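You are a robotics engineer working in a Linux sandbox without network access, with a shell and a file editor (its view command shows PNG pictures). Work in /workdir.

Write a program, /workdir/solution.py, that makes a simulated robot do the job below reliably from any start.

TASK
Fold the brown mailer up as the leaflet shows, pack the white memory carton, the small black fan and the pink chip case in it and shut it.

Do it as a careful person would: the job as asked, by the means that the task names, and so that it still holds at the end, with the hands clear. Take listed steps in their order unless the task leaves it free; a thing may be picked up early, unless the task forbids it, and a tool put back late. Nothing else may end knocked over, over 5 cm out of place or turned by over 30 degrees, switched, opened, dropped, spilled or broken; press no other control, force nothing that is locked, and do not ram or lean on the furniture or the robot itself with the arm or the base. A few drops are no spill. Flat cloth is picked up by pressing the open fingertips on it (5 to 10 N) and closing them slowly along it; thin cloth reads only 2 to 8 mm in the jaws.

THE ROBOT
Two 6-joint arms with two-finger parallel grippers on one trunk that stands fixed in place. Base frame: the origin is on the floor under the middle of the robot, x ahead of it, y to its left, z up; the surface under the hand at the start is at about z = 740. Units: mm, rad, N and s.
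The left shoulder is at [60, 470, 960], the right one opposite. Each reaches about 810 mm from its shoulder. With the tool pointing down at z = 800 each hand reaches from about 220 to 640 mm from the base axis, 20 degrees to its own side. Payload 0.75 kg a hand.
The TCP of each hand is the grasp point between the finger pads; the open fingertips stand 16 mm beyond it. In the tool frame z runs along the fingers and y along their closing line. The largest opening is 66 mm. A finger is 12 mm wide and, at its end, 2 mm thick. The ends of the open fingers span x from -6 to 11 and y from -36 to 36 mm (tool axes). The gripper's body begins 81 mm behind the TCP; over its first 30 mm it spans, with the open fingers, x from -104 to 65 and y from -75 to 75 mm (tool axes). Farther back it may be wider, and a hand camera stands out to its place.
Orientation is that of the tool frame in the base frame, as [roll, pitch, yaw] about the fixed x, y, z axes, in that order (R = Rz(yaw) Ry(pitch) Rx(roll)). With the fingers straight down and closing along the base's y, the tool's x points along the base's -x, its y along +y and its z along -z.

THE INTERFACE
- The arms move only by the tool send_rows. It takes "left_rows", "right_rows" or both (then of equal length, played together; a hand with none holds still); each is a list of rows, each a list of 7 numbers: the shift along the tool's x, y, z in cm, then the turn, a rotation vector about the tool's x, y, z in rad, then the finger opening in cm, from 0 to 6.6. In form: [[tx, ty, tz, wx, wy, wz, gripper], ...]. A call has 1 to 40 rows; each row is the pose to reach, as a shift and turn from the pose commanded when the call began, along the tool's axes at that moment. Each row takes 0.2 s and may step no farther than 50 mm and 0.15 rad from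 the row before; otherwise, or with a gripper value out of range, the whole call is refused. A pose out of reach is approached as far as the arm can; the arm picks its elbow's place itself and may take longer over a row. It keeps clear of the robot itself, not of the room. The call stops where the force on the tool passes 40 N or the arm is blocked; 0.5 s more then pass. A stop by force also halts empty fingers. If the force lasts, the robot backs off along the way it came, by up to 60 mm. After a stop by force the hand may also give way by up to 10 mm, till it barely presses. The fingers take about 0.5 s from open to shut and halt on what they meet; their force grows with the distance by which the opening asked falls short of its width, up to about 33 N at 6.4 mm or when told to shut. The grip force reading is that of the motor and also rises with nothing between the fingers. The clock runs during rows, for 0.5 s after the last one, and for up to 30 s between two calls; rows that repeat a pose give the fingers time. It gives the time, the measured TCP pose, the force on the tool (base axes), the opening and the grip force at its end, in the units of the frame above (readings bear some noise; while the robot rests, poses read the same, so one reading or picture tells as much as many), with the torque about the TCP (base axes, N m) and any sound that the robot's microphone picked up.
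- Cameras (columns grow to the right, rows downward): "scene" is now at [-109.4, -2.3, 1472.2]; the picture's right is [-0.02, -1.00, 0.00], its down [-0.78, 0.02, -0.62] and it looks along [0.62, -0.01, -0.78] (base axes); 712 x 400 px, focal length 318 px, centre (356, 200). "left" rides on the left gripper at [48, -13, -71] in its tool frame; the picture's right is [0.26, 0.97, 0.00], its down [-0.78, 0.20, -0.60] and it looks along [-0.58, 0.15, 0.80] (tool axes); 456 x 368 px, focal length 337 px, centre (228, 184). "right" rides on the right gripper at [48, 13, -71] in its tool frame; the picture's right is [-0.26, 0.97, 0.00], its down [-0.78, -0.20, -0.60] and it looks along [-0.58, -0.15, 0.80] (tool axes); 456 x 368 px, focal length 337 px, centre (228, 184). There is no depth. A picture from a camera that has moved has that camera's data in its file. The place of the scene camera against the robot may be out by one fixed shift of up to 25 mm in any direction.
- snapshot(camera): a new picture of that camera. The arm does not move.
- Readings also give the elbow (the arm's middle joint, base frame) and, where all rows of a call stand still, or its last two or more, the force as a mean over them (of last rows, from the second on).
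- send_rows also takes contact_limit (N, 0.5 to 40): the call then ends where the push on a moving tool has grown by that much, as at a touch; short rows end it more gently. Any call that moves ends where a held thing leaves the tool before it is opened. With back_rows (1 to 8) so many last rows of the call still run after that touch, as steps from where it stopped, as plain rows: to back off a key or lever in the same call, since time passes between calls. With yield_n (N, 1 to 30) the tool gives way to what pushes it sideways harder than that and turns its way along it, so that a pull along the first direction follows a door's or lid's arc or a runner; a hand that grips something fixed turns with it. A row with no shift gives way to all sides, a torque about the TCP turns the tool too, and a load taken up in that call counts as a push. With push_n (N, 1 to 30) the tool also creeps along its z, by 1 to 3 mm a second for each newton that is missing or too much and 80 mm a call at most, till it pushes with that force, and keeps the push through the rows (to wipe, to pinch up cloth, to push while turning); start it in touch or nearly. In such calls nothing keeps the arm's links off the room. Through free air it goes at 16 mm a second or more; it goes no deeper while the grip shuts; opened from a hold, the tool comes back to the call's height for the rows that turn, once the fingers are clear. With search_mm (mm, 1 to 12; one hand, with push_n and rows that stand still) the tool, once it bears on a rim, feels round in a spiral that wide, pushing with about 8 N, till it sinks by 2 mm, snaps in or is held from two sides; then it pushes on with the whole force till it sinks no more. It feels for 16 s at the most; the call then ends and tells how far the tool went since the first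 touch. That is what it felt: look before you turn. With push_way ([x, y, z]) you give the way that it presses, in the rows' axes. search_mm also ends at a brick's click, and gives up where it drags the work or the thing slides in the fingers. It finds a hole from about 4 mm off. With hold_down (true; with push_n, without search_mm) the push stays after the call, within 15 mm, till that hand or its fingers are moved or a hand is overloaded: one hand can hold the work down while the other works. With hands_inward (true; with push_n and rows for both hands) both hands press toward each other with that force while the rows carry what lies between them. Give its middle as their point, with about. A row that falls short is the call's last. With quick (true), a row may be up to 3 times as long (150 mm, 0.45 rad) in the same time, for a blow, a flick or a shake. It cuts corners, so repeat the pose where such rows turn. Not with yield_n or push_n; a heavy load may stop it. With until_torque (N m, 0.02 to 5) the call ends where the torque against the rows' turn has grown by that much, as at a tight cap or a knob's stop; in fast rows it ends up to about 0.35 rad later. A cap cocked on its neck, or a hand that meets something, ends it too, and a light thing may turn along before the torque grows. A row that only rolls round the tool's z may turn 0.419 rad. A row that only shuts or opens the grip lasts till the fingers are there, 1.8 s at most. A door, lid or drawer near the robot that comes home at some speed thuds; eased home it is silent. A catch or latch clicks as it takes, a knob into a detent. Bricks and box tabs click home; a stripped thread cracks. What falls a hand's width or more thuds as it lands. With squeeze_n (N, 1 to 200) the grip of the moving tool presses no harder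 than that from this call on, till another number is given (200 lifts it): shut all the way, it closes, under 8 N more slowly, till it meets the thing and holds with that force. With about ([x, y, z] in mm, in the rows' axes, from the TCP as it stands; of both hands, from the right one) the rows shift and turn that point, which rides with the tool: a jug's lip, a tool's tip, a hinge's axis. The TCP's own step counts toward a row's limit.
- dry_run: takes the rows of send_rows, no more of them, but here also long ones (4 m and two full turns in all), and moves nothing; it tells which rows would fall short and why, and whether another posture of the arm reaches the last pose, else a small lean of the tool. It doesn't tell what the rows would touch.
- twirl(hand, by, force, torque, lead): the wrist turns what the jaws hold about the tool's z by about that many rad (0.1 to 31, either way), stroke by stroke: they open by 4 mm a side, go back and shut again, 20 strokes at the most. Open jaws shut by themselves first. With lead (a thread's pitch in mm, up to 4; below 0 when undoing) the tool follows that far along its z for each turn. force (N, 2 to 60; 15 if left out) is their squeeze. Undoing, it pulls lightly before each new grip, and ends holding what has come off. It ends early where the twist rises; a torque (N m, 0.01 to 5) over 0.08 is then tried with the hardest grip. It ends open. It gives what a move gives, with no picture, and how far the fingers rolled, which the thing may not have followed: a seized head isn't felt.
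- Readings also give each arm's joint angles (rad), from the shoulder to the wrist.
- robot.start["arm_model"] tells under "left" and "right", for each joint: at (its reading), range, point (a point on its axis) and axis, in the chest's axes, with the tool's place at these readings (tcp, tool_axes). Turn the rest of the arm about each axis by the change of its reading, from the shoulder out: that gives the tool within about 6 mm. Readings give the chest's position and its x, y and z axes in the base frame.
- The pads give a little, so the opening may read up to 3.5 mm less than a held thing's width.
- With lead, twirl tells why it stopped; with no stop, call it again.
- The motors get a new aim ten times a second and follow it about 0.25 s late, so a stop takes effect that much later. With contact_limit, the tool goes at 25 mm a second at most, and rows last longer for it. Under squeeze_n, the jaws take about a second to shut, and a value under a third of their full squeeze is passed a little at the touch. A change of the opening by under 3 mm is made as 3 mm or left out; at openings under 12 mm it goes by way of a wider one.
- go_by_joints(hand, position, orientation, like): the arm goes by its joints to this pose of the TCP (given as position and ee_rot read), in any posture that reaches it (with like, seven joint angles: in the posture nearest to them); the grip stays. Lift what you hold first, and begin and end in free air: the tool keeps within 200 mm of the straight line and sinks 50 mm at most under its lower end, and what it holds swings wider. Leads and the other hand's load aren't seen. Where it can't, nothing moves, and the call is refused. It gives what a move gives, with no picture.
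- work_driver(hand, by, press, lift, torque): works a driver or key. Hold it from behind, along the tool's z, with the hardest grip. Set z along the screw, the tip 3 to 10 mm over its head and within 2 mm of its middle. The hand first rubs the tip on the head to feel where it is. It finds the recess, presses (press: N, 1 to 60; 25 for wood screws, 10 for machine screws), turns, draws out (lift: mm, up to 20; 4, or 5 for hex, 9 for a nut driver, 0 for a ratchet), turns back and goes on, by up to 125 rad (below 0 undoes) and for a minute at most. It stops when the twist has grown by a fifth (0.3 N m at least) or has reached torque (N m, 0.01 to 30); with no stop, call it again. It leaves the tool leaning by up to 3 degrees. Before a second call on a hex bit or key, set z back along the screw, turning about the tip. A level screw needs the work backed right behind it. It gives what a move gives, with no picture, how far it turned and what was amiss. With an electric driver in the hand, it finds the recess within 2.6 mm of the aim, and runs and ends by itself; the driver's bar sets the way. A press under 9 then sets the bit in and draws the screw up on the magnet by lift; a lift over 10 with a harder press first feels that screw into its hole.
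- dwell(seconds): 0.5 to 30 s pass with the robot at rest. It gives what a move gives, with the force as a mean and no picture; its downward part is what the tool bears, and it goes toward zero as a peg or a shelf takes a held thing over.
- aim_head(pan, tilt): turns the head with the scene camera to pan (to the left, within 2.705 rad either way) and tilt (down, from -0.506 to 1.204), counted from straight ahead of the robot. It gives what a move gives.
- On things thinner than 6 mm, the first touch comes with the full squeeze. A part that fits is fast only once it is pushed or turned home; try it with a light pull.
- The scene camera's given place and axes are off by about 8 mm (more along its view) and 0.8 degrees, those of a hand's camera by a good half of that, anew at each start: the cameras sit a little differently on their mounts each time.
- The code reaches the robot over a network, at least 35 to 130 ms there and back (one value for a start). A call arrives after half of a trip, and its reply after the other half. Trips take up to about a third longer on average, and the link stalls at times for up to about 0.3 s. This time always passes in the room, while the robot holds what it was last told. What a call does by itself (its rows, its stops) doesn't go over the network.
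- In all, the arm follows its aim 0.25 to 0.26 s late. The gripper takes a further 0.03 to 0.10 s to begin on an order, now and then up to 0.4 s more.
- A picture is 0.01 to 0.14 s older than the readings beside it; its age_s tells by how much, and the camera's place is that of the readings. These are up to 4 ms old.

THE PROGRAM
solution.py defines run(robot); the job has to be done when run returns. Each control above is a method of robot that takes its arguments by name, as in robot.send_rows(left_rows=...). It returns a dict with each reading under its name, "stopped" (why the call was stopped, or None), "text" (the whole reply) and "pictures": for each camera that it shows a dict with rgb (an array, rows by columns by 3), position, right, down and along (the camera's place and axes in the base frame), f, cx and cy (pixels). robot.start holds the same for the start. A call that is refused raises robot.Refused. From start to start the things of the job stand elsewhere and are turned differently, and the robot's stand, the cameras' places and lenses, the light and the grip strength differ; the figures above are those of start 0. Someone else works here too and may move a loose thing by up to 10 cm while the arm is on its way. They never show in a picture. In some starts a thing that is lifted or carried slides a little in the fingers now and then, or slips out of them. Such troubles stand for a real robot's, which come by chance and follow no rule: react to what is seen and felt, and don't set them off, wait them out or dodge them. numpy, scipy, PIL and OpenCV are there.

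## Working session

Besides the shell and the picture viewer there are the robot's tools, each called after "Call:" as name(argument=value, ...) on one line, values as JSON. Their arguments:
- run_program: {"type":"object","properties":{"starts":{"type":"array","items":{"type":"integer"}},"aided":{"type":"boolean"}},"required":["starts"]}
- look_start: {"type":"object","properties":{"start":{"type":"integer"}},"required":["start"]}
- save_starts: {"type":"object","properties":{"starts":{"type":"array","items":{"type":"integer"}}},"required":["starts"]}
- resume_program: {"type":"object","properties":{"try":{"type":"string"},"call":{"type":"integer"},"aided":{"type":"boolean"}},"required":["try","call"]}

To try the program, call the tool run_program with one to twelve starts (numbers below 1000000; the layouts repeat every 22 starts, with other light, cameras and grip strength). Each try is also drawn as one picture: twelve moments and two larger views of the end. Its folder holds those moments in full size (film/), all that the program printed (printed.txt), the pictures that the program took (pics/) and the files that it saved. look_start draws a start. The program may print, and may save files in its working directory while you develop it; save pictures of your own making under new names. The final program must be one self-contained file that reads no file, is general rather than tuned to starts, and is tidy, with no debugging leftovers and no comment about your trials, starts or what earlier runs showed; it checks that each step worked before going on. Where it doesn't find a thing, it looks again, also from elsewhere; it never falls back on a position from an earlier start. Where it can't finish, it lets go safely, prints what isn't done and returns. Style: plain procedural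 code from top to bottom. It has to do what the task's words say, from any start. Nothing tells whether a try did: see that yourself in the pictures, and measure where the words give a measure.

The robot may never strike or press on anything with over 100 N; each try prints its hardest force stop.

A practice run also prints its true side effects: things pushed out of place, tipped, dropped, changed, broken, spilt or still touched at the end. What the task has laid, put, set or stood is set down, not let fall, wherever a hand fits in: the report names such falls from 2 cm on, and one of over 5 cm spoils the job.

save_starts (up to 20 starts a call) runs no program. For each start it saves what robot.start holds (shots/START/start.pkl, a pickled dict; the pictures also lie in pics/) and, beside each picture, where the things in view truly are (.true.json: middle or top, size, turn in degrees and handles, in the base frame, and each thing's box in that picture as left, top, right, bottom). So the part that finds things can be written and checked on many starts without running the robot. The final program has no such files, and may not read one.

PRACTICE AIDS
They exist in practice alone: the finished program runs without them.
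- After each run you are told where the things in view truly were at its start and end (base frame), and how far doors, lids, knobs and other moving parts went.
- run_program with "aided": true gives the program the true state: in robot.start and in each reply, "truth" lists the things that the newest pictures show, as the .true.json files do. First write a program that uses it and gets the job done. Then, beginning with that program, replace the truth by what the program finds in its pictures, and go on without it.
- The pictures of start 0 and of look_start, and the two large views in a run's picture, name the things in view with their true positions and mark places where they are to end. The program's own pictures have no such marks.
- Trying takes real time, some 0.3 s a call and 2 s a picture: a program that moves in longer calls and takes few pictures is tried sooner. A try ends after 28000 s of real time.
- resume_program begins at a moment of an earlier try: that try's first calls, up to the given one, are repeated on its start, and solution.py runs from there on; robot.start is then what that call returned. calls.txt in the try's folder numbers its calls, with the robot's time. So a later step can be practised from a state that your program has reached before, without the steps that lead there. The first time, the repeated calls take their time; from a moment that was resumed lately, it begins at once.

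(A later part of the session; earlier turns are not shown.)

```bash
cd /workdir && wc -l src/*.py && cat src/a_core.py src/b_mailer.py
```

```text
  361 src/a_core.py
   49 src/b_mailer.py
  268 src/c_see.py
  172 src/d_look.py
  379 src/e_fold.py
  203 src/f_pack.py
  180 src/g_shut.py
 1612 total
"""Fold the brown mailer, pack the carton, the fan and the chip case in it, and shut it."""
import re
from contextlib import suppress

import cv2
import numpy as np
from scipy.ndimage import map_coordinates
from scipy.optimize import least_squares
from scipy.spatial.transform import Rotation

HANDS = ('left', 'right')
SIDES = {'left': 1, 'right': -1}
TABLE = 740.
X, Y, Z = np.eye(3)
DOWN = np.diag([-1., 1, -1])
TIP = np.array([3., 0, 16])
JOINTS = [0, 1, 3, 4, 5, 6]
STIFFNESS = np.array([125., 260, 230, 42, 60, 17])

ARM = {}
NOW = {}


class GiveUp(Exception):
    """A step cannot be done."""


def attempts(trouble, count=3):
    """Count the tries at a step, and give up when they are spent."""
    yield from range(count)
    raise GiveUp(trouble)


# ---------------------------------------------------------------- poses

def unit(v):
    return np.asarray(v, float) / np.linalg.norm(v)


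def spin(vector):
    return cv2.Rodrigues(np.asarray(vector, float))[0]


def turn(axis, degrees):
    return spin(unit(axis) * np.radians(degrees))


def turn_vector(R):
    return Rotation.from_matrix(R).as_rotvec()


def pose(R, p):
    M = np.eye(4)
    M[:3, :3], M[:3, 3] = R, p
    return M


def inverse(M):
    return pose(M[:3, :3].T, -M[:3, :3].T @ M[:3, 3])


def apply(M, points):
    return np.asarray(points, float) @ M[:3, :3].T + M[:3, 3]


def squared_up(R):
    U, _, V = np.linalg.svd(R)
    return U @ V


def camera_pose(shot):
    return pose(squared_up(np.array([shot['right'], shot['down'], shot['along']]).T), shot['position'])


def heading(M):
    return np.degrees(np.arctan2(M[1, 0], M[0, 0]))


def wrapped(degrees):
    return (degrees + 180) % 360 - 180


def lean(azimuth, tilt, yaw):
    """Fingers down and closing along the y axis turned by yaw, then tilted to point toward the azimuth."""
    return turn(turn(Z, azimuth)[:, 1], -tilt) @ turn(Z, yaw) @ DOWN


def at(R, p, point=TIP):
    """The tool pose that puts a point of the tool at p."""
    return pose(R, np.asarray(p, float) - R @ np.asarray(point, float))


# ---------------------------------------------------------------- kinematics

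def chain(hand, q):
    arm, A, points, axes = ARM[hand], np.eye(4), [], []
    for point, axis, angle in zip(arm['points'], arm['axes'], q - arm['zero']):
        points.append(A[:3, :3] @ point + A[:3, 3])
        axes.append(A[:3, :3] @ axis)
        R = spin(axis * angle)
        A = A @ pose(R, point - R @ point)
    return A @ arm['tool'], np.array(points), np.array(axes)


def forward(hand, q):
    return chain(hand, q)[0]


def jacobian(hand, q):
    M, points, axes = chain(hand, q)
    return M, np.vstack([np.cross(axes, M[:3, 3] - points).T, axes.T])


def solve(hand, goal, q, margin=.03, calm=0.):
    """Joint angles near q for a pose, and how far they miss it (mm). Calm keeps a straight wrist from spinning."""
    low, high = ARM[hand]['range'].T
    start, stay = q, np.array([0, 0, 0, calm, 0, calm]) ** 2
    for _ in range(40):
        M, J = jacobian(hand, q)
        J[3:] *= 50
        error = np.r_[goal[:3, 3] - M[:3, 3], 50 * turn_vector(goal[:3, :3] @ M[:3, :3].T)]
        stiff, pull = J.T @ J + np.diag(stay + 4), J.T @ error + stay * (start - q)
        step = np.linalg.solve(stiff, pull)
        stuck = np.where(step < 0, q <= low + margin, q >= high - margin)
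        if stuck.any():
            step = np.linalg.solve(stiff + np.diag(1e12 * stuck), pull)
        if np.abs(step).max() < 3e-5:
            break
        q = np.clip(q + step * min(1, .3 / np.abs(step).max()), low + margin, high - margin)
    return q, np.linalg.norm(error)


def joints(hand):
    return ARM[hand]['q'] + ARM[hand]['offset']


def tool(hand):
    return forward(hand, joints(hand))


def aimed(hand):
    return forward(hand, ARM[hand]['aim'])


def tip(hand, point=TIP):
    return apply(tool(hand), point)


# ---------------------------------------------------------------- moving

def take_readings(reply):
    NOW.update(reply=reply, clicks=NOW.get('clicks', 0) + reply.get('text', '').count('click'))
    for hand in HANDS:
        arm = ARM[hand]
        arm['read'] = pose(Rotation.from_euler('xyz', reply[hand + '_ee_rot']).as_matrix(), reply[hand + '_position'])
        arm['q'] = solve(hand, arm['read'], np.array(reply[hand + '_joint angles'])[JOINTS], -.1)[0]
        arm['width'] = reply[hand + '_gripper_width']
        if reply.get('stopped'):
            # A stop leaves both arms commanded to rest where they are.
            arm.update(command=forward(hand, arm['q'] - .8 * sag_and_friction(hand, arm['q'])[0]), adrift=True)


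def connect(robot, start):
    NOW.update(robot=robot, angles=dict.fromkeys(CREASES, 0.))
    for hand in HANDS:
        model = start['arm_model'][hand]
        chest = np.array(start['chest position']).round(-1)
        ARM[hand] = dict(
            zero=np.array(model['at'])[JOINTS], range=np.array(model['range'])[JOINTS],
            points=np.array(model['point'])[JOINTS] + chest, axes=[unit(model['axis'][j]) for j in JOINTS],
            tool=pose(squared_up(np.array(model['tool_axes']).T), np.array(model['tcp']) + chest),
            offset=np.zeros(6), bias=np.zeros(6), way=np.zeros(6), grip=66., adrift=True)
    take_readings(start)
    for hand, arm in ARM.items():
        arm.update(command=arm['read'], aim=arm['q'], mount=inverse(arm['read']) @ camera_pose(start['pictures'][hand]))


def sag_and_friction(hand, q):
    """How far the joints hang below their command, and how far they trail it when moving."""
    lever = -jacobian(hand, q)[1][2] / 1000
    return (np.radians([0, .38 + 1.43 * lever[1] + .51 * q[1], 1.36 * lever[2] - .07, 1.69 * lever[3] - .05, 0, 0]),
            np.radians([.17, .57 + .85 * lever[1] + .22 * q[1], .4, .08 + abs(lever[3]), .23, .18]))


def lead(hand, q, way, push):
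    """How far the command must lead the joints against their sag, their friction and a force at the fingertips."""
    sag, friction = sag_and_friction(hand, q)
    M, J = jacobian(hand, q)
    torque = J.T @ np.r_[push, np.cross(M[:3, :3] @ TIP, push)] / 1000
    return friction * way - sag + ARM[hand]['bias'] + torque / STIFFNESS


def between(A, B, share):
    R = A[:3, :3] @ spin(turn_vector(A[:3, :3].T @ B[:3, :3]) * share)
    return at(R, apply(A, TIP) * (1 - share) + apply(B, TIP) * share)


def steps_between(A, B, step):
    far = np.linalg.norm(apply(A, TIP) - apply(B, TIP)) / step
    return int(max(far, np.linalg.norm(turn_vector(A[:3, :3].T @ B[:3, :3])) / min(.135, step / 120))) + 1


def send(commands, resumes=2, **options):
    """Play lists of commanded poses, 40 rows at a time; False if the robot stopped early."""
    for first in range(0, max(map(len, commands.values())), 40):
        rows = {}
        for hand, poses in commands.items():
            back = inverse(ARM[hand]['command'])
            rows[hand + '_rows'] = [
                [*map(float, (back @ M)[:3, 3] / 10), *map(float, turn_vector((back @ M)[:3, :3])),
                 float(ARM[hand]['grip'] / 10)] for M in poses[first:first + 40]]
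        reply = NOW['robot'].send_rows(**rows, **options)
        for hand, poses in commands.items():
            ARM[hand]['command'] = poses[first:first + 40][-1]
            ARM[hand]['adrift'] |= 'short by' in reply['text']
        take_readings(reply)
        if reply['stopped']:
            row = re.search(r'row (\d+).*left the tool', reply['stopped'])
            if row and resumes and all(ARM[hand]['grip'] for hand in commands):
                # Open fingers hold nothing: they only lost touch with the card.
                rest = {hand: poses[first + int(row[1]):] or poses[-1:] for hand, poses in commands.items()}
                return send(in_small_steps(rest, 15), resumes - 1, **options)
            for hand in commands:
                ARM[hand]['aim'] = joints(hand)
            return False
    return True


def anchor(hand):
    """Rows count from the robot's own commanded pose: make it the one kept here. Needs free air."""
    arm = ARM[hand]
    with suppress(NOW['robot'].Refused):
        reply = NOW['robot'].go_by_joints(
            hand=hand, position=arm['command'][:3, 3].tolist(), like=list(NOW['reply'][hand + '_joint angles']),
            orientation=Rotation.from_matrix(arm['command'][:3, :3]).as_euler('xyz').tolist())
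        arm['adrift'] = False
        take_readings(reply)


def in_small_steps(commands, step=45.):
    """Put rows between commanded poses that lie too far apart for one row."""
    hands = list(commands)
    result = {hand: [] for hand in hands}
    last = {hand: ARM[hand]['command'] for hand in hands}
    for row in zip(*commands.values()):
        count = 1 + int(max(max(np.linalg.norm(M[:3, 3] - last[hand][:3, 3]) / step,
                                np.linalg.norm(turn_vector(M[:3, :3] @ last[hand][:3, :3].T)) / .14)
                            for hand, M in zip(hands, row)))
        for hand, M in zip(hands, row):
            result[hand] += [between(last[hand], M, (i + 1) / count) for i in range(count)]
            last[hand] = M
    return result


def travel(paths, step=25., push=None, rest=1, **options):
    """Lead the true tools of one or both hands through equally many poses, on from their last aims."""
    poses = {hand: [aimed(hand)] for hand in paths}
    for goals in zip(*paths.values()):
        count = max(steps_between(poses[hand][-1], goal, step) for hand, goal in zip(paths, goals))
        for hand, goal in zip(paths, goals):
            poses[hand] += [between(poses[hand][-1], goal, (i + 1) / count) for i in range(count)]
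    commands = {}
    for hand in paths:
        arm, commands[hand] = ARM[hand], []
        q = arm['aim']
        force = np.asarray((push or {}).get(hand, np.zeros(3)), float)
        for goal in poses[hand][1:]:
            last, (q, miss) = q, solve(hand, goal, q, calm=6)
            if miss > 12:
                raise GiveUp('a place is out of reach of the %s hand' % hand)
            arm['way'] = np.clip(arm['way'] + (q - last) / np.radians(.12), -1, 1)
            commands[hand].append(forward(hand, q - arm['offset'] + lead(hand, q, arm['way'], force)))
        commands[hand] += commands[hand][-1:] * rest
        arm['aim'] = q
    return send(in_small_steps(commands, min(45., 1.6 * step)), **options)


def move(hand, path, grip=None, push=None, **options):
    if grip is not None:
        ARM[hand]['grip'] = grip
    return travel({hand: path if isinstance(path, list) else [path]},
                  push=None if push is None else {hand: push}, **options)


def place(hand, path, tolerance=1., tries=4, **options):
    """Move through free air and correct until the fingertips are at the last pose."""
    goal = path[-1] if isinstance(path, list) else path
    move(hand, path, **options)
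    for _ in range(tries):
        if np.linalg.norm(tip(hand) - apply(goal, TIP)) < tolerance:
            break
        arm = ARM[hand]
        arm['bias'] = np.clip(arm['bias'] + .5 * (arm['aim'] - joints(hand)), -.015, .015)
        arm['aim'] = joints(hand)
        move(hand, goal, rest=0)
    return np.linalg.norm(tip(hand) - apply(goal, TIP))


def posture_for(hand, path):
    """The joint angles at the first pose from which the arm follows the whole path best, and its miss (mm)."""
    low, high = ARM[hand]['range'].T
    poses = [between(A, B, share) for A, B in zip(path, path[1:]) for share in np.linspace(0, 1, steps_between(A, B, 30) + 1)[1:]]
    seeds = [solve(hand, path[0], np.r_[.8, .5, 1.4, 0, 1.2, roll])[0] for roll in (-2.2, -.7, .7, 2.2)]
    seeds += [q * [1, 1, 1, 1, -1, 1] - np.pi * np.sign(q) * [0, 0, 0, 1, 0, 1] for q in seeds]
    found = []
    for seed in seeds:
        first, miss = solve(hand, path[0], seed)
        if any(np.abs(first - other).max() < .05 for _, _, other in found):
            continue
        q, room = first, min(1, *(first - low), *(high - first))
        for goal in poses:
            q, error = solve(hand, goal, q, calm=6)
            miss, room = max(miss, error), min(room, *(q - low), *(high - q))
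        miss += 50 * max(0, .12 - room)
        found.append((max(miss, 2) / 2 - room + min(.6, max(0, -1.5 * first[4])), miss, first))
    _, miss, first = min(found, key=lambda entry: entry[0])
    return first, miss


def swing(hand, goal, ahead=(), grip=None, **options):
    """Go by the joints through free air, into the posture that suits the poses ahead."""
    arm = ARM[hand]
    q, miss = posture_for(hand, [goal, *ahead])
    if miss > 12:
        raise GiveUp('a place is out of reach of the %s hand' % hand)
    if np.abs(q - arm['aim']).max() < .03 and grip in (None, arm['grip']):
        return
    arm['bias'] = np.zeros(6)
    count = int(np.abs((q - arm['aim']) / [.07, .07, .09, .12, .12, .12]).max()) + 1
    path = [forward(hand, arm['aim'] + (q - arm['aim']) * (i + 1) / count) for i in range(count)]
    if move(hand, path, grip, step=40, **options) and (arm['adrift'] or np.linalg.norm(tip(hand) - apply(path[-1], TIP)) > 10):
        anchor(hand)


def set_grip(hand, width, rest=1, **options):
    ARM[hand]['grip'] = width
    return send({hand: [ARM[hand]['command']] * rest}, **options)


def wait(seconds):
    take_readings(NOW['robot'].dwell(seconds=seconds))


def raised(M, height):
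    return pose(np.eye(3), height * Z) @ M


def lift(hand, height, **options):
    return move(hand, raised(aimed(hand), height), **options)


def backed(M, distance):
    """A tool pose drawn back along the fingers."""
    return M @ pose(np.eye(3), -Z * distance)


def unload(hand):
    """Take the push off a fingertip that rests on something, so that it is about to rise."""
    arm, q = ARM[hand], joints(hand)
    arm['way'] = np.clip(np.linalg.solve(jacobian(hand, q)[1], np.r_[Z, 0, 0, 0]) / np.radians(.03), -1, 1)
    send(in_small_steps({hand: [forward(hand, arm['q'] + lead(hand, q, arm['way'], np.zeros(3)))]}))

# ---------------------------------------------------------------- the mailer
# Its frame: origin under the middle of the base, u (x) toward the lid, v (y) to the left.

CARD = 2.6


def mirrored(half):
    return half + [(u, -v) for u, v in half[::-1]]


def mailer_panels():
    """For each panel: its parent, a point and the axis of its crease, and its outline in the flat blank."""
    panels = {
        'base': (None, (0, 0), X, mirrored([(-59, 98.2), (59, 98.2)])),
        'front': ('base', (-59, 0), Y, mirrored(
            [(-111.5, 3), (-114.5, 7.5), (-122, 10.5), (-122, 95.5), (-59, 95.5)])),
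        'back': ('base', (59, 0), -Y, mirrored([(59, 95.5), (121.9, 95.5)])),
        'lid': ('back', (121.9, 0), -Y, mirrored([(121.9, 87.6), (236.1, 87.6)])),
        'tuck': ('lid', (236.1, 0), -Y, mirrored(
            [(236.1, 82.5), (273, 82.5), (283, 79.7), (290.7, 72.3), (293.7, 61.5)]))}
    ear = [(62.3, 95.5), (62.3, 149.8), (104, 149.8), (119, 123), (119, 95.5)]
    sides = {
        'front ear': ('front', 95, [(-u, v) for u, v in ear[::-1]]),
        'back ear': ('back', 95, ear),
        'wing': ('lid', 87.3, [(124.8, 87.6), (129.2, 104.6), (144.8, 122.7), (172.4, 141), (211.3, 141), (229.5, 87.6)]),
        'outer': ('base', 98.25, [(-60.5, 98.2), (-60.5, 161.4), (60.5, 161.4), (60.5, 98.2)]),
        'top': ('outer', 161.4, [(-56.5, 161.4), (-56.5, 168.1), (56.5, 168.1), (56.5, 161.4)]),
        'inner': ('top', 168.1, [(-56.5, 168.1), (-53.2, 229.2), (-42, 229.2), (-40, 231.6), (-22, 231.6), (-20, 229.2),
                                 (20, 229.2), (22, 231.6), (40, 231.6), (42, 229.2), (53.2, 229.2), (56.5, 168.1)])}
    for side, sign in SIDES.items():
        for name, (parent, v, outline) in sides.items():
            panels[side + ' ' + name] = (parent if parent in panels else side + ' ' + parent, (0, sign * v), sign * X,
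                                         [(a, sign * b) for a, b in outline[::sign]])
    return panels


PANELS = mailer_panels()
CREASES = list(PANELS)[1:]
OUTLINES = {name: np.c_[outline, np.full(len(outline), CARD / 2)] for name, (_, _, _, outline) in PANELS.items()}


def folded(angles):
    """Where each panel lies in the mailer's frame when its creases stand at these angles."""
    frames = {}
    for name, (parent, point, axis, _) in PANELS.items():
        point, R = np.r_[point, CARD / 2], spin(axis * np.radians(angles.get(name, 0.)))
        frames[name] = frames.get(parent, np.eye(4)) @ pose(R, point - R @ point)
    return frames
```

```bash
cd /workdir && cat src/e_fold.py
```

```text
# ---------------------------------------------------------------- handling the mailer

def on_box(R, p, point=TIP):
    """The tool pose that puts a point of the tool at p, with R and p given in the mailer's frame."""
    return NOW['box'] @ at(R, p, point)


def on_panel(panel, point, angles):
    return apply(folded(angles)[panel], point)


def on_lid(back, lid, r, v):
    return on_panel('lid', [121.9 + r, v, CARD / 2], dict(back=back, lid=lid))


def fingertip(side, width):
    return np.array([3., side * width / 2, 16])


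def low_finger(R, width):
    return fingertip(-np.sign(R[2, 1]), width)


def press(hand, R, p, force, grip, point=TIP):
    p = np.asarray(p, float)
    swing(hand, on_box(R, p + 65 * Z, point), [on_box(R, p, point)], grip=grip, squeeze_n=200)
    place(hand, on_box(R, p + 9 * Z, point), tolerance=1.5)
    move(hand, on_box(R, p, point), step=6, push=-force * Z)
    ARM[hand]['way'] = np.zeros(6)
    move(hand, aimed(hand), push=-force * Z, rest=0)


def hold_down(hand, u, v, force, grip, least_tilt=30, bound_for=None):
    """Press on the flat card, leaning the hand as its reach asks, here and where the mailer is bound for."""
    reach = max((apply(box, [u, v, 0])[:2] - ARM[hand]['points'][0][:2]
                 for box in (NOW['box'], bound_for) if box is not None), key=np.linalg.norm)
    azimuth = np.degrees(np.arctan2(reach[1], reach[0])) - heading(NOW['box'])
    tilt = np.clip((np.linalg.norm(reach) - 550) / 3.5, least_tilt, 45)
    press(hand, lean(azimuth, tilt, azimuth), [u, v, CARD + tilt / 9], force, grip)


def leave(hand, *shifts, **options):
    """Move a hand by shifts given in the mailer's frame, one after the other."""
    start = aimed(hand)
    move(hand, [pose(np.eye(3), NOW['box'][:3, :3] @ shift) @ start for shift in np.cumsum(shifts, 0)], **options)


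def carry(hand, x, y, yaw, force=0, **leeway):
    """Slide the mailer by the part that a hand holds."""
    goal = spot(x, y, yaw, **leeway)
    move(hand, goal @ inverse(NOW['box']) @ aimed(hand), step=15, push=-force * Z)
    NOW['box'] = goal


def holds(hand, thinnest=1., thickest=5.):
    return thinnest < ARM[hand]['width'] < thickest


# ---------------------------------------------------------------- the front and back walls

def drag(goal, side, least_tilt):
    """Slide the mailer with a finger of each hand pressed on its flat side flaps."""
    for attempt in attempts('the mailer does not slide into place', 6):
        rest = inverse(NOW['box']) @ goal
        if np.linalg.norm(rest[:2, 3]) < 8 + 2 * attempt and abs(heading(rest)) < 3.5 + attempt:
            return
        for hand in HANDS:
            v = side * SIDES[hand]
            ahead = side < 150 and apply(NOW['box'], [35, v, 0])[0] < max(300, NOW['edge'] + 25)
            hold_down(hand, 88 if ahead else 35, v, 10, 0, least_tilt, goal)
        stages = [NOW['box'] @ pose(turn(Z, heading(rest) * share), rest[:3, 3] * share) for share in (.25, .5, .75, 1)]
        paths = {hand: [at(aimed(hand)[:3, :3], apply(box @ inverse(NOW['box']) @ aimed(hand), TIP)) for box in stages]
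                 for hand in HANDS}
        travel(paths, step=8, push={hand: 5 * unit((paths[hand][-1] - aimed(hand))[:3, 3] + Z) - 10 * Z for hand in HANDS})
        travel({hand: [raised(backed(tool(hand), 40), 30)] for hand in HANDS})
        NOW['box'] = goal
        look()


def crack_lid():
    """Push one wide-open finger along the table against the left wing's edge, and lift until the lid's crease gives."""
    R = lean(199, 6, 109)
    finger = low_finger(R, 66)
    overreach = np.linalg.norm((apply(NOW['box'], [62, 25, 0]) - ARM['right']['points'][0])[:2]) - 723
    hold_down('right', 62, 25 - np.clip(1.15 * overreach, 0, 60), 18, 66, 43)
    press('left', R, [228, 107.6, -3], 2, 66, finger)
    move('left', on_box(R, [205.3, 99.8, -3], finger), step=3, push=-4 * Z, rest=3)
    move('left', [on_box(R, on_lid(0, lid, 83.4, 99.8) - Z, finger) for lid in (0, *range(4, 53, 6))], step=4, rest=0)
    leave('left', [0, 0, 30], [25, 8, 20])
    leave('right', [0, 0, 15], [-50, -80, 60])
    look(lid=15, back=0)


def stand_lid_up():
    """Push the raised wing's edge up with one finger, slide along to the lid and pinch it."""
    contact = low_finger(lean(199, 22, 109), 50) - 16 * Z
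    path = [on_box(lean(np.interp(a, [20, 80], [199, 180]), np.interp(a, [40, 90], [22, 0]), np.interp(a, [20, 80], [109, 90])),
                   on_lid(0, a, np.interp(a, [10, 30], [96, 94]), 113), contact)
            for a in np.linspace(np.clip(angle('lid'), 11, 80), 91, 17)]
    outside = pose(np.eye(3), NOW['box'][:3, :3] @ [16, 2, -1.5]) @ path[0]
    hold_down('right', 62, -34, 15, 66, 41)
    swing('left', raised(outside, 65), path, grip=50, squeeze_n=200)
    place('left', outside, tolerance=2)
    move('left', path, step=10, rest=0)
    R = lean(0, 0, 90)
    move('left', [on_box(R, on_lid(0, 91, 94, 48), contact), on_box(R, [122, 48, 96])], step=15)
    set_grip('left', 0, rest=2)
    leave('right', [0, 0, 15], [-50, -80, 60])
    NOW['angles'].update(back=3, lid=86)


def pinch_standing_lid():
    grip = on_box(lean(180, 90 - angle('back') - angle('lid'), 90), on_lid(angle('back'), angle('lid'), 86, 48))
    swing('left', backed(grip, 115), [grip], grip=50, squeeze_n=200)
    place('left', grip, tolerance=3)
    set_grip('left', 0, rest=2)


def take_lid():
    for _ in attempts('the lid does not come up', 10):
        if angle('back') + angle('lid') > 65:
            pinch_standing_lid()
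        else:
            drag(spot(max(290, NOW['edge'] + 20), 140, -3, (10, 5, 0, -5, -10), (0, -10, -20), left=[294, 135, 266]), 122, 0)
            if angle('lid') < 6:
                crack_lid()
            if angle('lid') < 6:
                continue
            stand_lid_up()
        if holds('left'):
            return
        leave('left', [0, 0, 0], [0, 120, 20], grip=66)
        look(lid=angle('lid') / 2, back=angle('back'))


def crease_front():
    """With the front wall pressed flat, lift the base by the lid: that breaks the front crease."""
    def lifted(a):
        return on_box(lean(180, np.interp(a, [0, 60], [0, 8]), 90),
                      [-59 + np.interp(a, [0, 60], [0, 12]), 48, 89] + 178 * turn(Y, -a)[:, 0])
    carry('left', max(396, NOW['edge'] + 130), 160, -15, turns=(0, -5, -10), right=[-97, -190, 145], left=[122, 48, 296])
    look('left', back=3, lid=86)
    hold_down('right', -80, -52, 14, 0)
    move('left', [lifted(a) for a in range(8, 65, 8)], step=12)
    wait(5)
    leave('right', [0, 0, 10], [-30, -40, 58])
    move('left', [lifted(a) for a in (48, 32, 16, 0)], step=15)
    look('left', front=32, back=3, lid=86)


def lid_grip(back):
    """The left hand's pose, pinching the lid, that holds the back wall at an angle."""
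    upright = np.interp(back, [10, 60, 110, 130, 160], [90, 78, 78, 85, 105])
    lag = np.interp(back, [10, 80, 105, 130], [0, 11, 11, 6])
    return on_box(lean(180, 90 - upright + lag, 90), on_lid(back, upright - back, 86, 48))


def raise_back():
    carry('left', 368, 160, -8, turns=(0, -5, -10), right=[-37, -180, 145], left=[165, 48, 327])
    look('left', back=angle('back'), lid=angle('lid'))
    hold_down('right', -20, -45, 17, 66)
    forward_push = NOW['box'][:3, :3] @ [-3, 0, 0]
    move('left', [lid_grip(a) for a in (*range(5, 96, 15), 104) if a > angle('back') - 5], step=12, push=forward_push)
    for force in (6, 10, 14, 18):
        move('left', lid_grip(122), step=12, push=forward_push - force * Z, rest=2)
        if NOW['reply']['left_force'][2] > 8:
            break
    leave('right', [0, -5, 20], [-20, -70, 60], [-30, -50, 50])
    move('left', lid_grip(135), step=10, push=-force * Z)
    look('left', back=132, lid=-52)


def overfold_back():
    """Card springs back by two fifths, so the wall goes far past upright and stays there a while."""
    move('left', [lid_grip(a) for a in (135, 145)], step=10, push=-6 * Z)
    for back in (152, 157, 161, 163, 163, 164, 164, 165, 165):
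        move('left', lid_grip(back), step=10, push=-(back - 150.) * Z)
        wait(5)
        if tip('left')[2] < apply(lid_grip(156), TIP)[2] or NOW['reply']['left_force'][2] > 23.5:
            break
    wait(6)
    move('left', [lid_grip(a) for a in (150, 135, 120)] + [on_box(lean(180, 12, 90), on_lid(100, -22, 86, 48))], step=15)
    set_grip('left', 66, rest=2)
    leave('left', [8, 30, 5], [0, 100, 5], [-60, 30, 10])
    look(back=90, lid=-24, left_back_ear=-35, right_back_ear=-35)


def front_grip(front, sideways=0, high=2):
    """The left hand's pose, pinching the front wall, that holds it at an angle."""
    return on_box(turn(Y, front - 90) @ lean(-90, sideways, -90),
                  on_panel('front', [-59 - 44, 55, CARD / 2], dict(front=front)) + high * Z)


def take_front():
    """Pinch the front wall's raised edge and turn the wall upright; the hand then leans out of the way."""
    def over(depth):
        edge = on_panel('front', [-122, 55, CARD / 2], NOW['angles'])
        return on_box(R, edge + (4 - .1 * depth) * turn(Y, -32)[:, 0] + depth * R[:, 2])
    for _ in attempts('the front wall does not stay in the fingers'):
        drag(spot(415, 140, -23, (0, -5, -10)), 200, 25)
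        # Tilted straight away from its shoulder, the wrist would lock: the hand then leans aside a little.
        reach = np.array([-122, 55, 0]) - apply(inverse(NOW['box']), ARM['left']['points'][0])
        aside = np.interp(np.degrees(np.arctan2(reach[1], reach[0])), [-22, 3], [0, -14])
        R = turn(Y, -32) @ lean(-90, aside, -90)
        raising = [front_grip(a, aside * share) for a, share in ((65, 1), (80, .7), (95, .3), (105, 0))]
        swing('left', over(-70), [over(19), *raising, front_grip(90, 33)], grip=44, squeeze_n=200)
        place('left', [over(-15), over(19)], tolerance=2)
        set_grip('left', 0, rest=2)
        lift('left', 24, step=8)
        if holds('left', 1, 8):
            break
        lift('left', 50, grip=44)
        look(front=angle('front'))
    move('left', raising, step=12)
    move('left', front_grip(90), step=15)
    move('left', [front_grip(90, sideways, 0) for sideways in (10, 20, 33)], step=15, push=-4 * Z)
    NOW['angles']['front'] = 88


def fold_walls():
    for _ in attempts('the front and back walls do not stay up', 5):
        if not holds('left'):
            take_lid()
        if angle('front') < 22:
            crease_front()
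        if angle('front') >= 22 and holds('left'):
            raise_back()
        if angle('back') > 115 and holds('left'):
            overfold_back()
        if angle('back') > 78 and not holds('left'):
            break
    take_front()


# ---------------------------------------------------------------- the ears and the side walls

def behind_ear(side, wall, ear, high, out, gap):
    """A point behind an ear that stands at an angle on its upright wall."""
    name = '%s %s ear' % (side, wall)
    return on_panel(name, [(59 + high) * (1 if wall == 'back' else -1), SIDES[side] * (95 + out), CARD / 2 - gap],
                    {wall: 88, name: ear})


def fold_front_ear(hand):
    R, end = (lean(-85, 28, -115), 153) if hand == 'left' else (lean(110, 33, 185), 164)

    def behind(ear, high=30, out=40, gap=10):
        return on_box(R, behind_ear(hand, 'front', ear, high, out, gap))
    swing(hand, behind(0, 90, 75, 22), [behind(0), behind(end)], grip=0, squeeze_n=200)
    place(hand, behind(0, gap=22), tolerance=3)
    move(hand, [behind(ear) for ear in (*range(0, 121, 20), 135, 150, end)], step=12)
    wait(8)
    move(hand, [behind(ear, gap=12) for ear in (140, 120, 100, 80, 60)] + [behind(60, 60, 90, 15)], step=20)


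def fold_back_ear(hand):
    """The closed fingers go in under the wing, behind the ear, and sweep it round."""
    s = SIDES[hand]
    R = lean(-82 * s, 45, -150 * s)

    def behind(ear, gap=6, out=42):
        return on_box(lean(-s * np.interp(ear, [50, 150], [82, 72]), np.interp(ear, [50, 120], [45, 40]), -150 * s),
                      behind_ear(hand, 'back', ear, 20, out, gap))

    def beside(u, v, z):
        return on_box(R, [u, s * v, z])
    way_in = [beside(118, 170, 36), beside(118, 122, 17)]
    sweep = [beside(95, 130, 17), beside(70, 137, 17)] + [behind(ear) for ear in (25, 50, 75, 100, 120, 135, 150, 156)]
    way_out = [behind(140, 12), behind(120, 12, 38), behind(100, 12, 33), behind(80, 12, 33), beside(26, 190, 50), beside(10, 210, 100)]
    swing(hand, beside(60, 215, 70), way_in + sweep + way_out, grip=0)
    place(hand, way_in, tolerance=3)
    move(hand, sweep, step=12)
    wait(8)
    move(hand, way_out, step=20)


def raise_side(hand, holder, pivot):
    """The holder tips the mailer, a finger goes under the side flap, and lifts it against the ears."""
    s, held = SIDES[hand], aimed(holder)
    R = lean(-112 * s, 40, -22 * s)
    finger = low_finger(R, 66)

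    def under(outer, out):
        return on_box(R, on_panel(hand + ' outer', [25, s * (98.25 + out), 0], {hand + ' outer': outer}), finger)

    def beside(v, z):
        return on_box(R, [25, s * v, z], finger)
    swing(hand, beside(265, 80), [under(0, 112), under(97, 100)], grip=66)
    tipping = turn(X, s * np.degrees(64 / (229 + pivot)))
    axis = np.array([0, -s * pivot, 0])
    move(holder, NOW['box'] @ pose(tipping, axis - tipping @ axis) @ inverse(NOW['box']) @ held, step=10)
    place(hand, [beside(245, 36), beside(232, 24), beside(210, 15)], tolerance=3)
    move(holder, held, step=10, push=-10 * Z)
    move(hand, [under(a, np.interp(a, [7, 40, 90], [113, 110, 100])) for a in (14, 20, 28, 36, 48, 60, 75, 90, 97)], step=12)
    wait(3)
    move(hand, [under(a, 105) for a in (75, 55, 35)] + [under(35, 150), beside(280, 140)], step=20)


def right_back_wall(hand):
    """Pull the back wall upright by its ear, which would else stand in the way of the rolled flap."""
    R, v = lean(0, 20, 180), 95 * SIDES[hand]
    swing(hand, on_box(R, [-5, v, 140]), [on_box(R, [18, v, 20])], grip=40, squeeze_n=200)
    place(hand, [on_box(R, [12, v, 76]), on_box(R, [28, v, 32])], tolerance=2, tries=2)
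    set_grip(hand, 0, rest=3)
    set_grip(hand, 0, squeeze_n=6)
    move(hand, on_box(R, [19, v, 22]), step=4, push=-4 * Z, rest=3)
    set_grip(hand, 40, rest=2, squeeze_n=200)
    move(hand, on_box(R, [-5, v, 140]))


def roll_side(hand):
    """One finger rolls the flap over the ears, both squeeze it, and a push down clicks its tabs home."""
    s, R = SIDES[hand], lean(0, 0, 180)

    def inner_finger(v, z, width=66):
        return on_box(R, [0, s * v, z], fingertip(-s * np.sign(R[1, 1]), width))
    swing(hand, inner_finger(230, 120), [inner_finger(62, 28)], grip=66, squeeze_n=200)
    place(hand, inner_finger(215, 68), tolerance=3)
    move(hand, [inner_finger(*p) for p in ((180, 75), (150, 92), (120, 102), (100, 104), (80, 101), (62, 92), (54, 76), (52, 56))], step=12)
    for v, z, width in ((54, 50, 54), (58, 36, 46), (64, 24, 38), (72, 18, 30)):
        move(hand, inner_finger(v, z, width), grip=width, step=10, rest=2)
    move(hand, on_box(R, [0, s * 94, 23]), grip=0, step=3)
    set_grip(hand, 0, rest=3)
    for z in (17, 12):
        if NOW['clicks'] < 2:
            move(hand, on_box(R, [0, s * 94, z]), rest=3, step=4, push=-5 * Z, squeeze_n=6)
    move(hand, on_box(R, [0, s * 94, 23]), rest=3, squeeze_n=200)


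def fold_ears(hand, holder):
    folds = {hand + ' front ear': fold_front_ear, hand + ' back ear': fold_back_ear}
    for attempt in attempts('the %s ears do not stay in' % hand, 4):
        for name, fold in folds.items():
            if angle(name) < 84:
                fold(hand)
        look(holder, **dict.fromkeys(folds, 92))
        if min(map(angle, folds)) >= 81 - 2 * attempt:
            return


def raise_flap(hand, holder, pivot):
    for _ in attempts('the %s flap does not come up' % hand):
        raise_side(hand, holder, pivot)
        look(holder, **{hand + ' outer': 46})
        if angle(hand + ' outer') > 30:
            return


def lock_wall(hand, holder):
    """Roll a side flap in until both its tabs have clicked; the hand keeps its grip on the finished wall."""
    locked = {hand + ' outer': 90, hand + ' top': 82, hand + ' inner': 98, hand + ' front ear': 90, hand + ' back ear': 90}
    NOW['clicks'] = 0
    for _ in attempts('the %s wall does not lock' % hand, 4):
        roll_side(hand)
        if NOW['clicks'] >= 2 and holds(hand, 5, 12):
            NOW['angles'].update(locked)
            return
        set_grip(hand, 50, rest=2)
        lift(hand, 100)
        look(holder, **locked)


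def fold_sides():
    carry('left', 402, 130, -22, 8, turns=(0, -3), right=[4, -167, 198])
    look('left', front=88)
    fold_ears('right', 'left')
    raise_flap('right', 'left', 229)
    carry('left', 355, 92, 0, 5, right=[-3, -81, 266])
    look('left')
    right_back_wall('right')
    lock_wall('right', 'left')
    set_grip('left', 24, rest=2)
    move('left', backed(aimed('left'), 75))
    carry('right', 365, 105, -5, 5)
    look('right', front=87, back=88, lid=-12)
    fold_ears('left', 'right')
    raise_flap('left', 'right', 99)
    lock_wall('left', 'right')
```

```bash
cd /workdir && cat src/g_shut.py
```

```text
# ---------------------------------------------------------------- the wings, the tuck and the lid

def tuck_grip(lid, tuck, v, yaw, sideways=0, depth=22):
    """The pose of a hand that pinches the tuck, leaning sideways toward the side that it is not on."""
    point = on_panel('tuck', [236.1 + depth, v, CARD / 2], dict(back=88, lid=lid, tuck=tuck))
    return on_box(turn(Y, 2 - lid - tuck) @ lean(yaw, sideways, yaw), point)


def take_tuck(hand):
    """Pinch the tuck with the hand leaning aside, and hold the lid upright by it."""
    def holding(lid):
        return tuck_grip(lid, 0, 45 * SIDES[hand], -90 * SIDES[hand], 45, 25)
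    for _ in attempts('the tuck does not stay in the fingers'):
        grip = holding(angle('back') + angle('lid') - 88)
        swing(hand, backed(grip, 75), [holding(0)], grip=66, squeeze_n=200)
        place(hand, grip, tolerance=3)
        set_grip(hand, 0, rest=3)
        if holds(hand):
            move(hand, holding(0), step=10, push=-5 * Z)
            return
        let_go_of_tuck(hand)


def let_go_of_tuck(hand):
    set_grip(hand, 66, rest=2)
    move(hand, backed(aimed(hand), 80))
    look(lid=-10)


def fold_wing(hand, holder):
    """Sweep a wing far round with closed fingers, while the other hand holds the lid."""
    s, name = SIDES[hand], hand + ' wing'
    R = lean(-80 * s, 70, -80 * s)

    def behind(wing, out=36, gap=6):
        return on_box(R, on_panel(name, [190, s * (87.3 + out), CARD / 2 - gap], {'back': 88, name: wing}))
    for attempt in attempts('the %s wing does not stay in' % hand):
        start, end = min(angle(name), 0) - 5, 157 + 4 * attempt
        swing(hand, behind(start, 110, 25), [behind(-20), behind(end)], grip=0, squeeze_n=200)
        place(hand, behind(start, gap=18), tolerance=3)
        move(hand, [behind(wing) for wing in (*range(0, 141, 20), 150, end)], step=12)
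        wait(10)
        move(hand, [behind(wing, gap=10) for wing in (140, 120, 100, 80, 60)] + [behind(50, 110, 15)], step=20)
        look(holder, lid=0, **{name: 90})
        if angle(name) > 83 - 4 * attempt:
            return


def hold_wall():
    """Nudge the mailer with the right fingertips to know where its wall is, then press on its top, clear of the wing."""
    corner = [-1.7, 0, 16]

    def fingertips(v, z):
        return on_box(lean(90, 70, 90), [0, v, z], corner)
    swing('right', fingertips(-160, 110), [fingertips(-93, 58)], grip=56, squeeze_n=200)
    place('right', [fingertips(-125, 66), fingertips(-112, 59)], tolerance=2)
    move('right', fingertips(-93, 59), step=3, rest=2)
    NOW['box'] = NOW['box'] @ pose(np.eye(3), Y * (apply(inverse(NOW['box']), tip('right', corner))[1] + 99.6))
    move('right', [fingertips(-106, 60), fingertips(-106, 88)], step=10)
    place('right', fingertips(-93.5, 83), step=6)
    move('right', fingertips(-93.5, 74), step=4, push=-7 * Z)


def leave_wall():
    leave('right', [0, -6, 16], [0, -100, 50])


def fold_tuck():
    """Pinch the tuck, fold it over, and bring the lid forward with it."""
    def path(*stages):
        return [tuck_grip(lid, tuck, 30, -90) for lid, tuck in stages]
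    lid = angle('back') + angle('lid') - 88
    way_in = [tuck_grip(lid, max(angle('tuck'), -lid), 30, -90, sideways) for sideways in (40, 0)]
    swing('left', backed(way_in[0], 85), way_in + path((-20, 108), (34, 54)), grip=56, squeeze_n=200)
    place('left', way_in, tolerance=3, step=20)
    set_grip('left', 0, rest=3)
    if holds('left'):
        move('left', path((-3, 15), (-5, 30), (-8, 50), (-12, 70), (-16, 90), (-20, 108)), step=12, push=-2 * Z)
        move('left', path((-10, 98), (5, 83), (20, 68), (34, 54)), step=12, push=-2 * Z)
    set_grip('left', 40, rest=3)
    move('left', backed(aimed('left'), 45))
    lift('left', 75)
    look('right', lid=6, tuck=54)


def steer_lid():
    """The front fingertip steers the tuck in behind the front wall; the rear one presses the lid down."""
    def on_tuck(lid, tuck, tilt, high=0):
        point = on_panel('tuck', [236.1 + 30, 35, 0], dict(back=90, lid=lid, tuck=tuck))
        return on_box(turn(Y, -tilt) @ lean(0, 0, -90), point + high * Z, fingertip(-1, 56))

    def on_top(lid, tilt, width):
        point = on_panel('lid', [121.9 + 62, 35, 0], dict(back=90, lid=lid))
        return on_box(turn(Y, -tilt) @ lean(0, 0, -90), point, fingertip(1, width + 2))
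    lid, tuck = angle('back') + angle('lid') - 90, angle('tuck')
    stages = ((lid, tuck, 0), (16, tuck + 16, 0), (28, 90, 0), (40, 108, 0), (50, 115, 5), (60, 115, 10), (68, 115, 15))
    path = [on_tuck(max(lid, stage), max(tuck, bend), tilt) for stage, bend, tilt in stages]
    swing('left', on_tuck(lid, tuck, 10, 42), path, grip=54, squeeze_n=200)
    place('left', on_tuck(lid, tuck, 0, 10), tolerance=2)
    move('left', path, step=8)
    if (tip('left') - apply(path[-1], TIP))[2] < 5.5:
        move('left', on_top(69, 12, 54), step=8)
        move('left', on_top(70, 0, 66), grip=66, step=8)
        move('left', [on_top(lid, 0, 66) for lid in (78, 85, 91)], step=5, push=-4 * Z, rest=3)
        lift('left', 70)
    else:
        move('left', [*path[-2::-1], on_tuck(lid, tuck, 10, 42)], step=15)


def press_lid(force):
    """Press the lid down near its front edge."""
    top = on_panel('lid', [215, 0, 0], NOW['angles'])
    R = lean(-55, 20, -55)
    swing('left', on_box(R, top + 65 * Z), [on_box(R, [top[0], 0, 64])], grip=50, squeeze_n=200)
    move('left', [on_box(R, top + 8 * Z), on_box(R, [top[0], 0, 64])], step=8, push=-force * Z, rest=4)
    lift('left', 70)


def shut():
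    take_wall('left')
    carry('left', 360, 85, -5, 3)
    let_go_of_wall('left')
    look()
    take_tuck('right')
    fold_wing('left', 'right')
    let_go_of_tuck('right')
    take_tuck('left')
    fold_wing('right', 'left')
    carry('left', 408, 96, 0)
    let_go_of_tuck('left')
    for attempt in attempts('the lid does not shut', 5):
        if angle('back') + angle('lid') > 155 and angle('tuck') > 80:
            press_lid(10 + 2 * attempt)
        else:
            hold_wall()
            if angle('tuck') < 35:
                fold_tuck()
            if angle('tuck') >= 35:
                steer_lid()
            leave_wall()
        look(lid=90, tuck=90, back=90)
        if angle('back') + angle('lid') > 177.5 and angle('tuck') > 75:
            return


# ---------------------------------------------------------------- the job

def let_go():
    """Put back an item that is still held, open both hands and draw them clear."""
    if ARM['right']['grip'] == 0 and holds('right', 30, 56) and 'taken from' in NOW:
        lift_clear('right')
        swing('right', raised(NOW['taken from'], 80))
        set_down(NOW['taken from'])
    for hand in HANDS:
        set_grip(hand, min(66, ARM[hand]['width'] + 24), rest=3, squeeze_n=200)
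        move(hand, backed(tool(hand), 70))
        lift_clear(hand)
    stand_back()


def survey():
    calibrate()
    NOW['edge'] = near_edge(picture('scene'))
    look()


def run(robot):
    connect(robot, robot.start)
    steps = [(survey, 'finding the mailer'), (fold_walls, 'folding the front and back walls'),
             (fold_sides, 'folding the side walls'), (pack_all, 'packing'), (shut, 'shutting the lid')]
    for done, (step, _) in enumerate(steps):
        try:
            step()
        except (GiveUp, robot.Refused) as trouble:
            print('Stopped: %s. Not done: %s.' % (trouble, ', '.join(name for _, name in steps[done:])))
            with suppress(GiveUp, robot.Refused):
                let_go()
            return
    print('The mailer is folded, packed and shut.')
```

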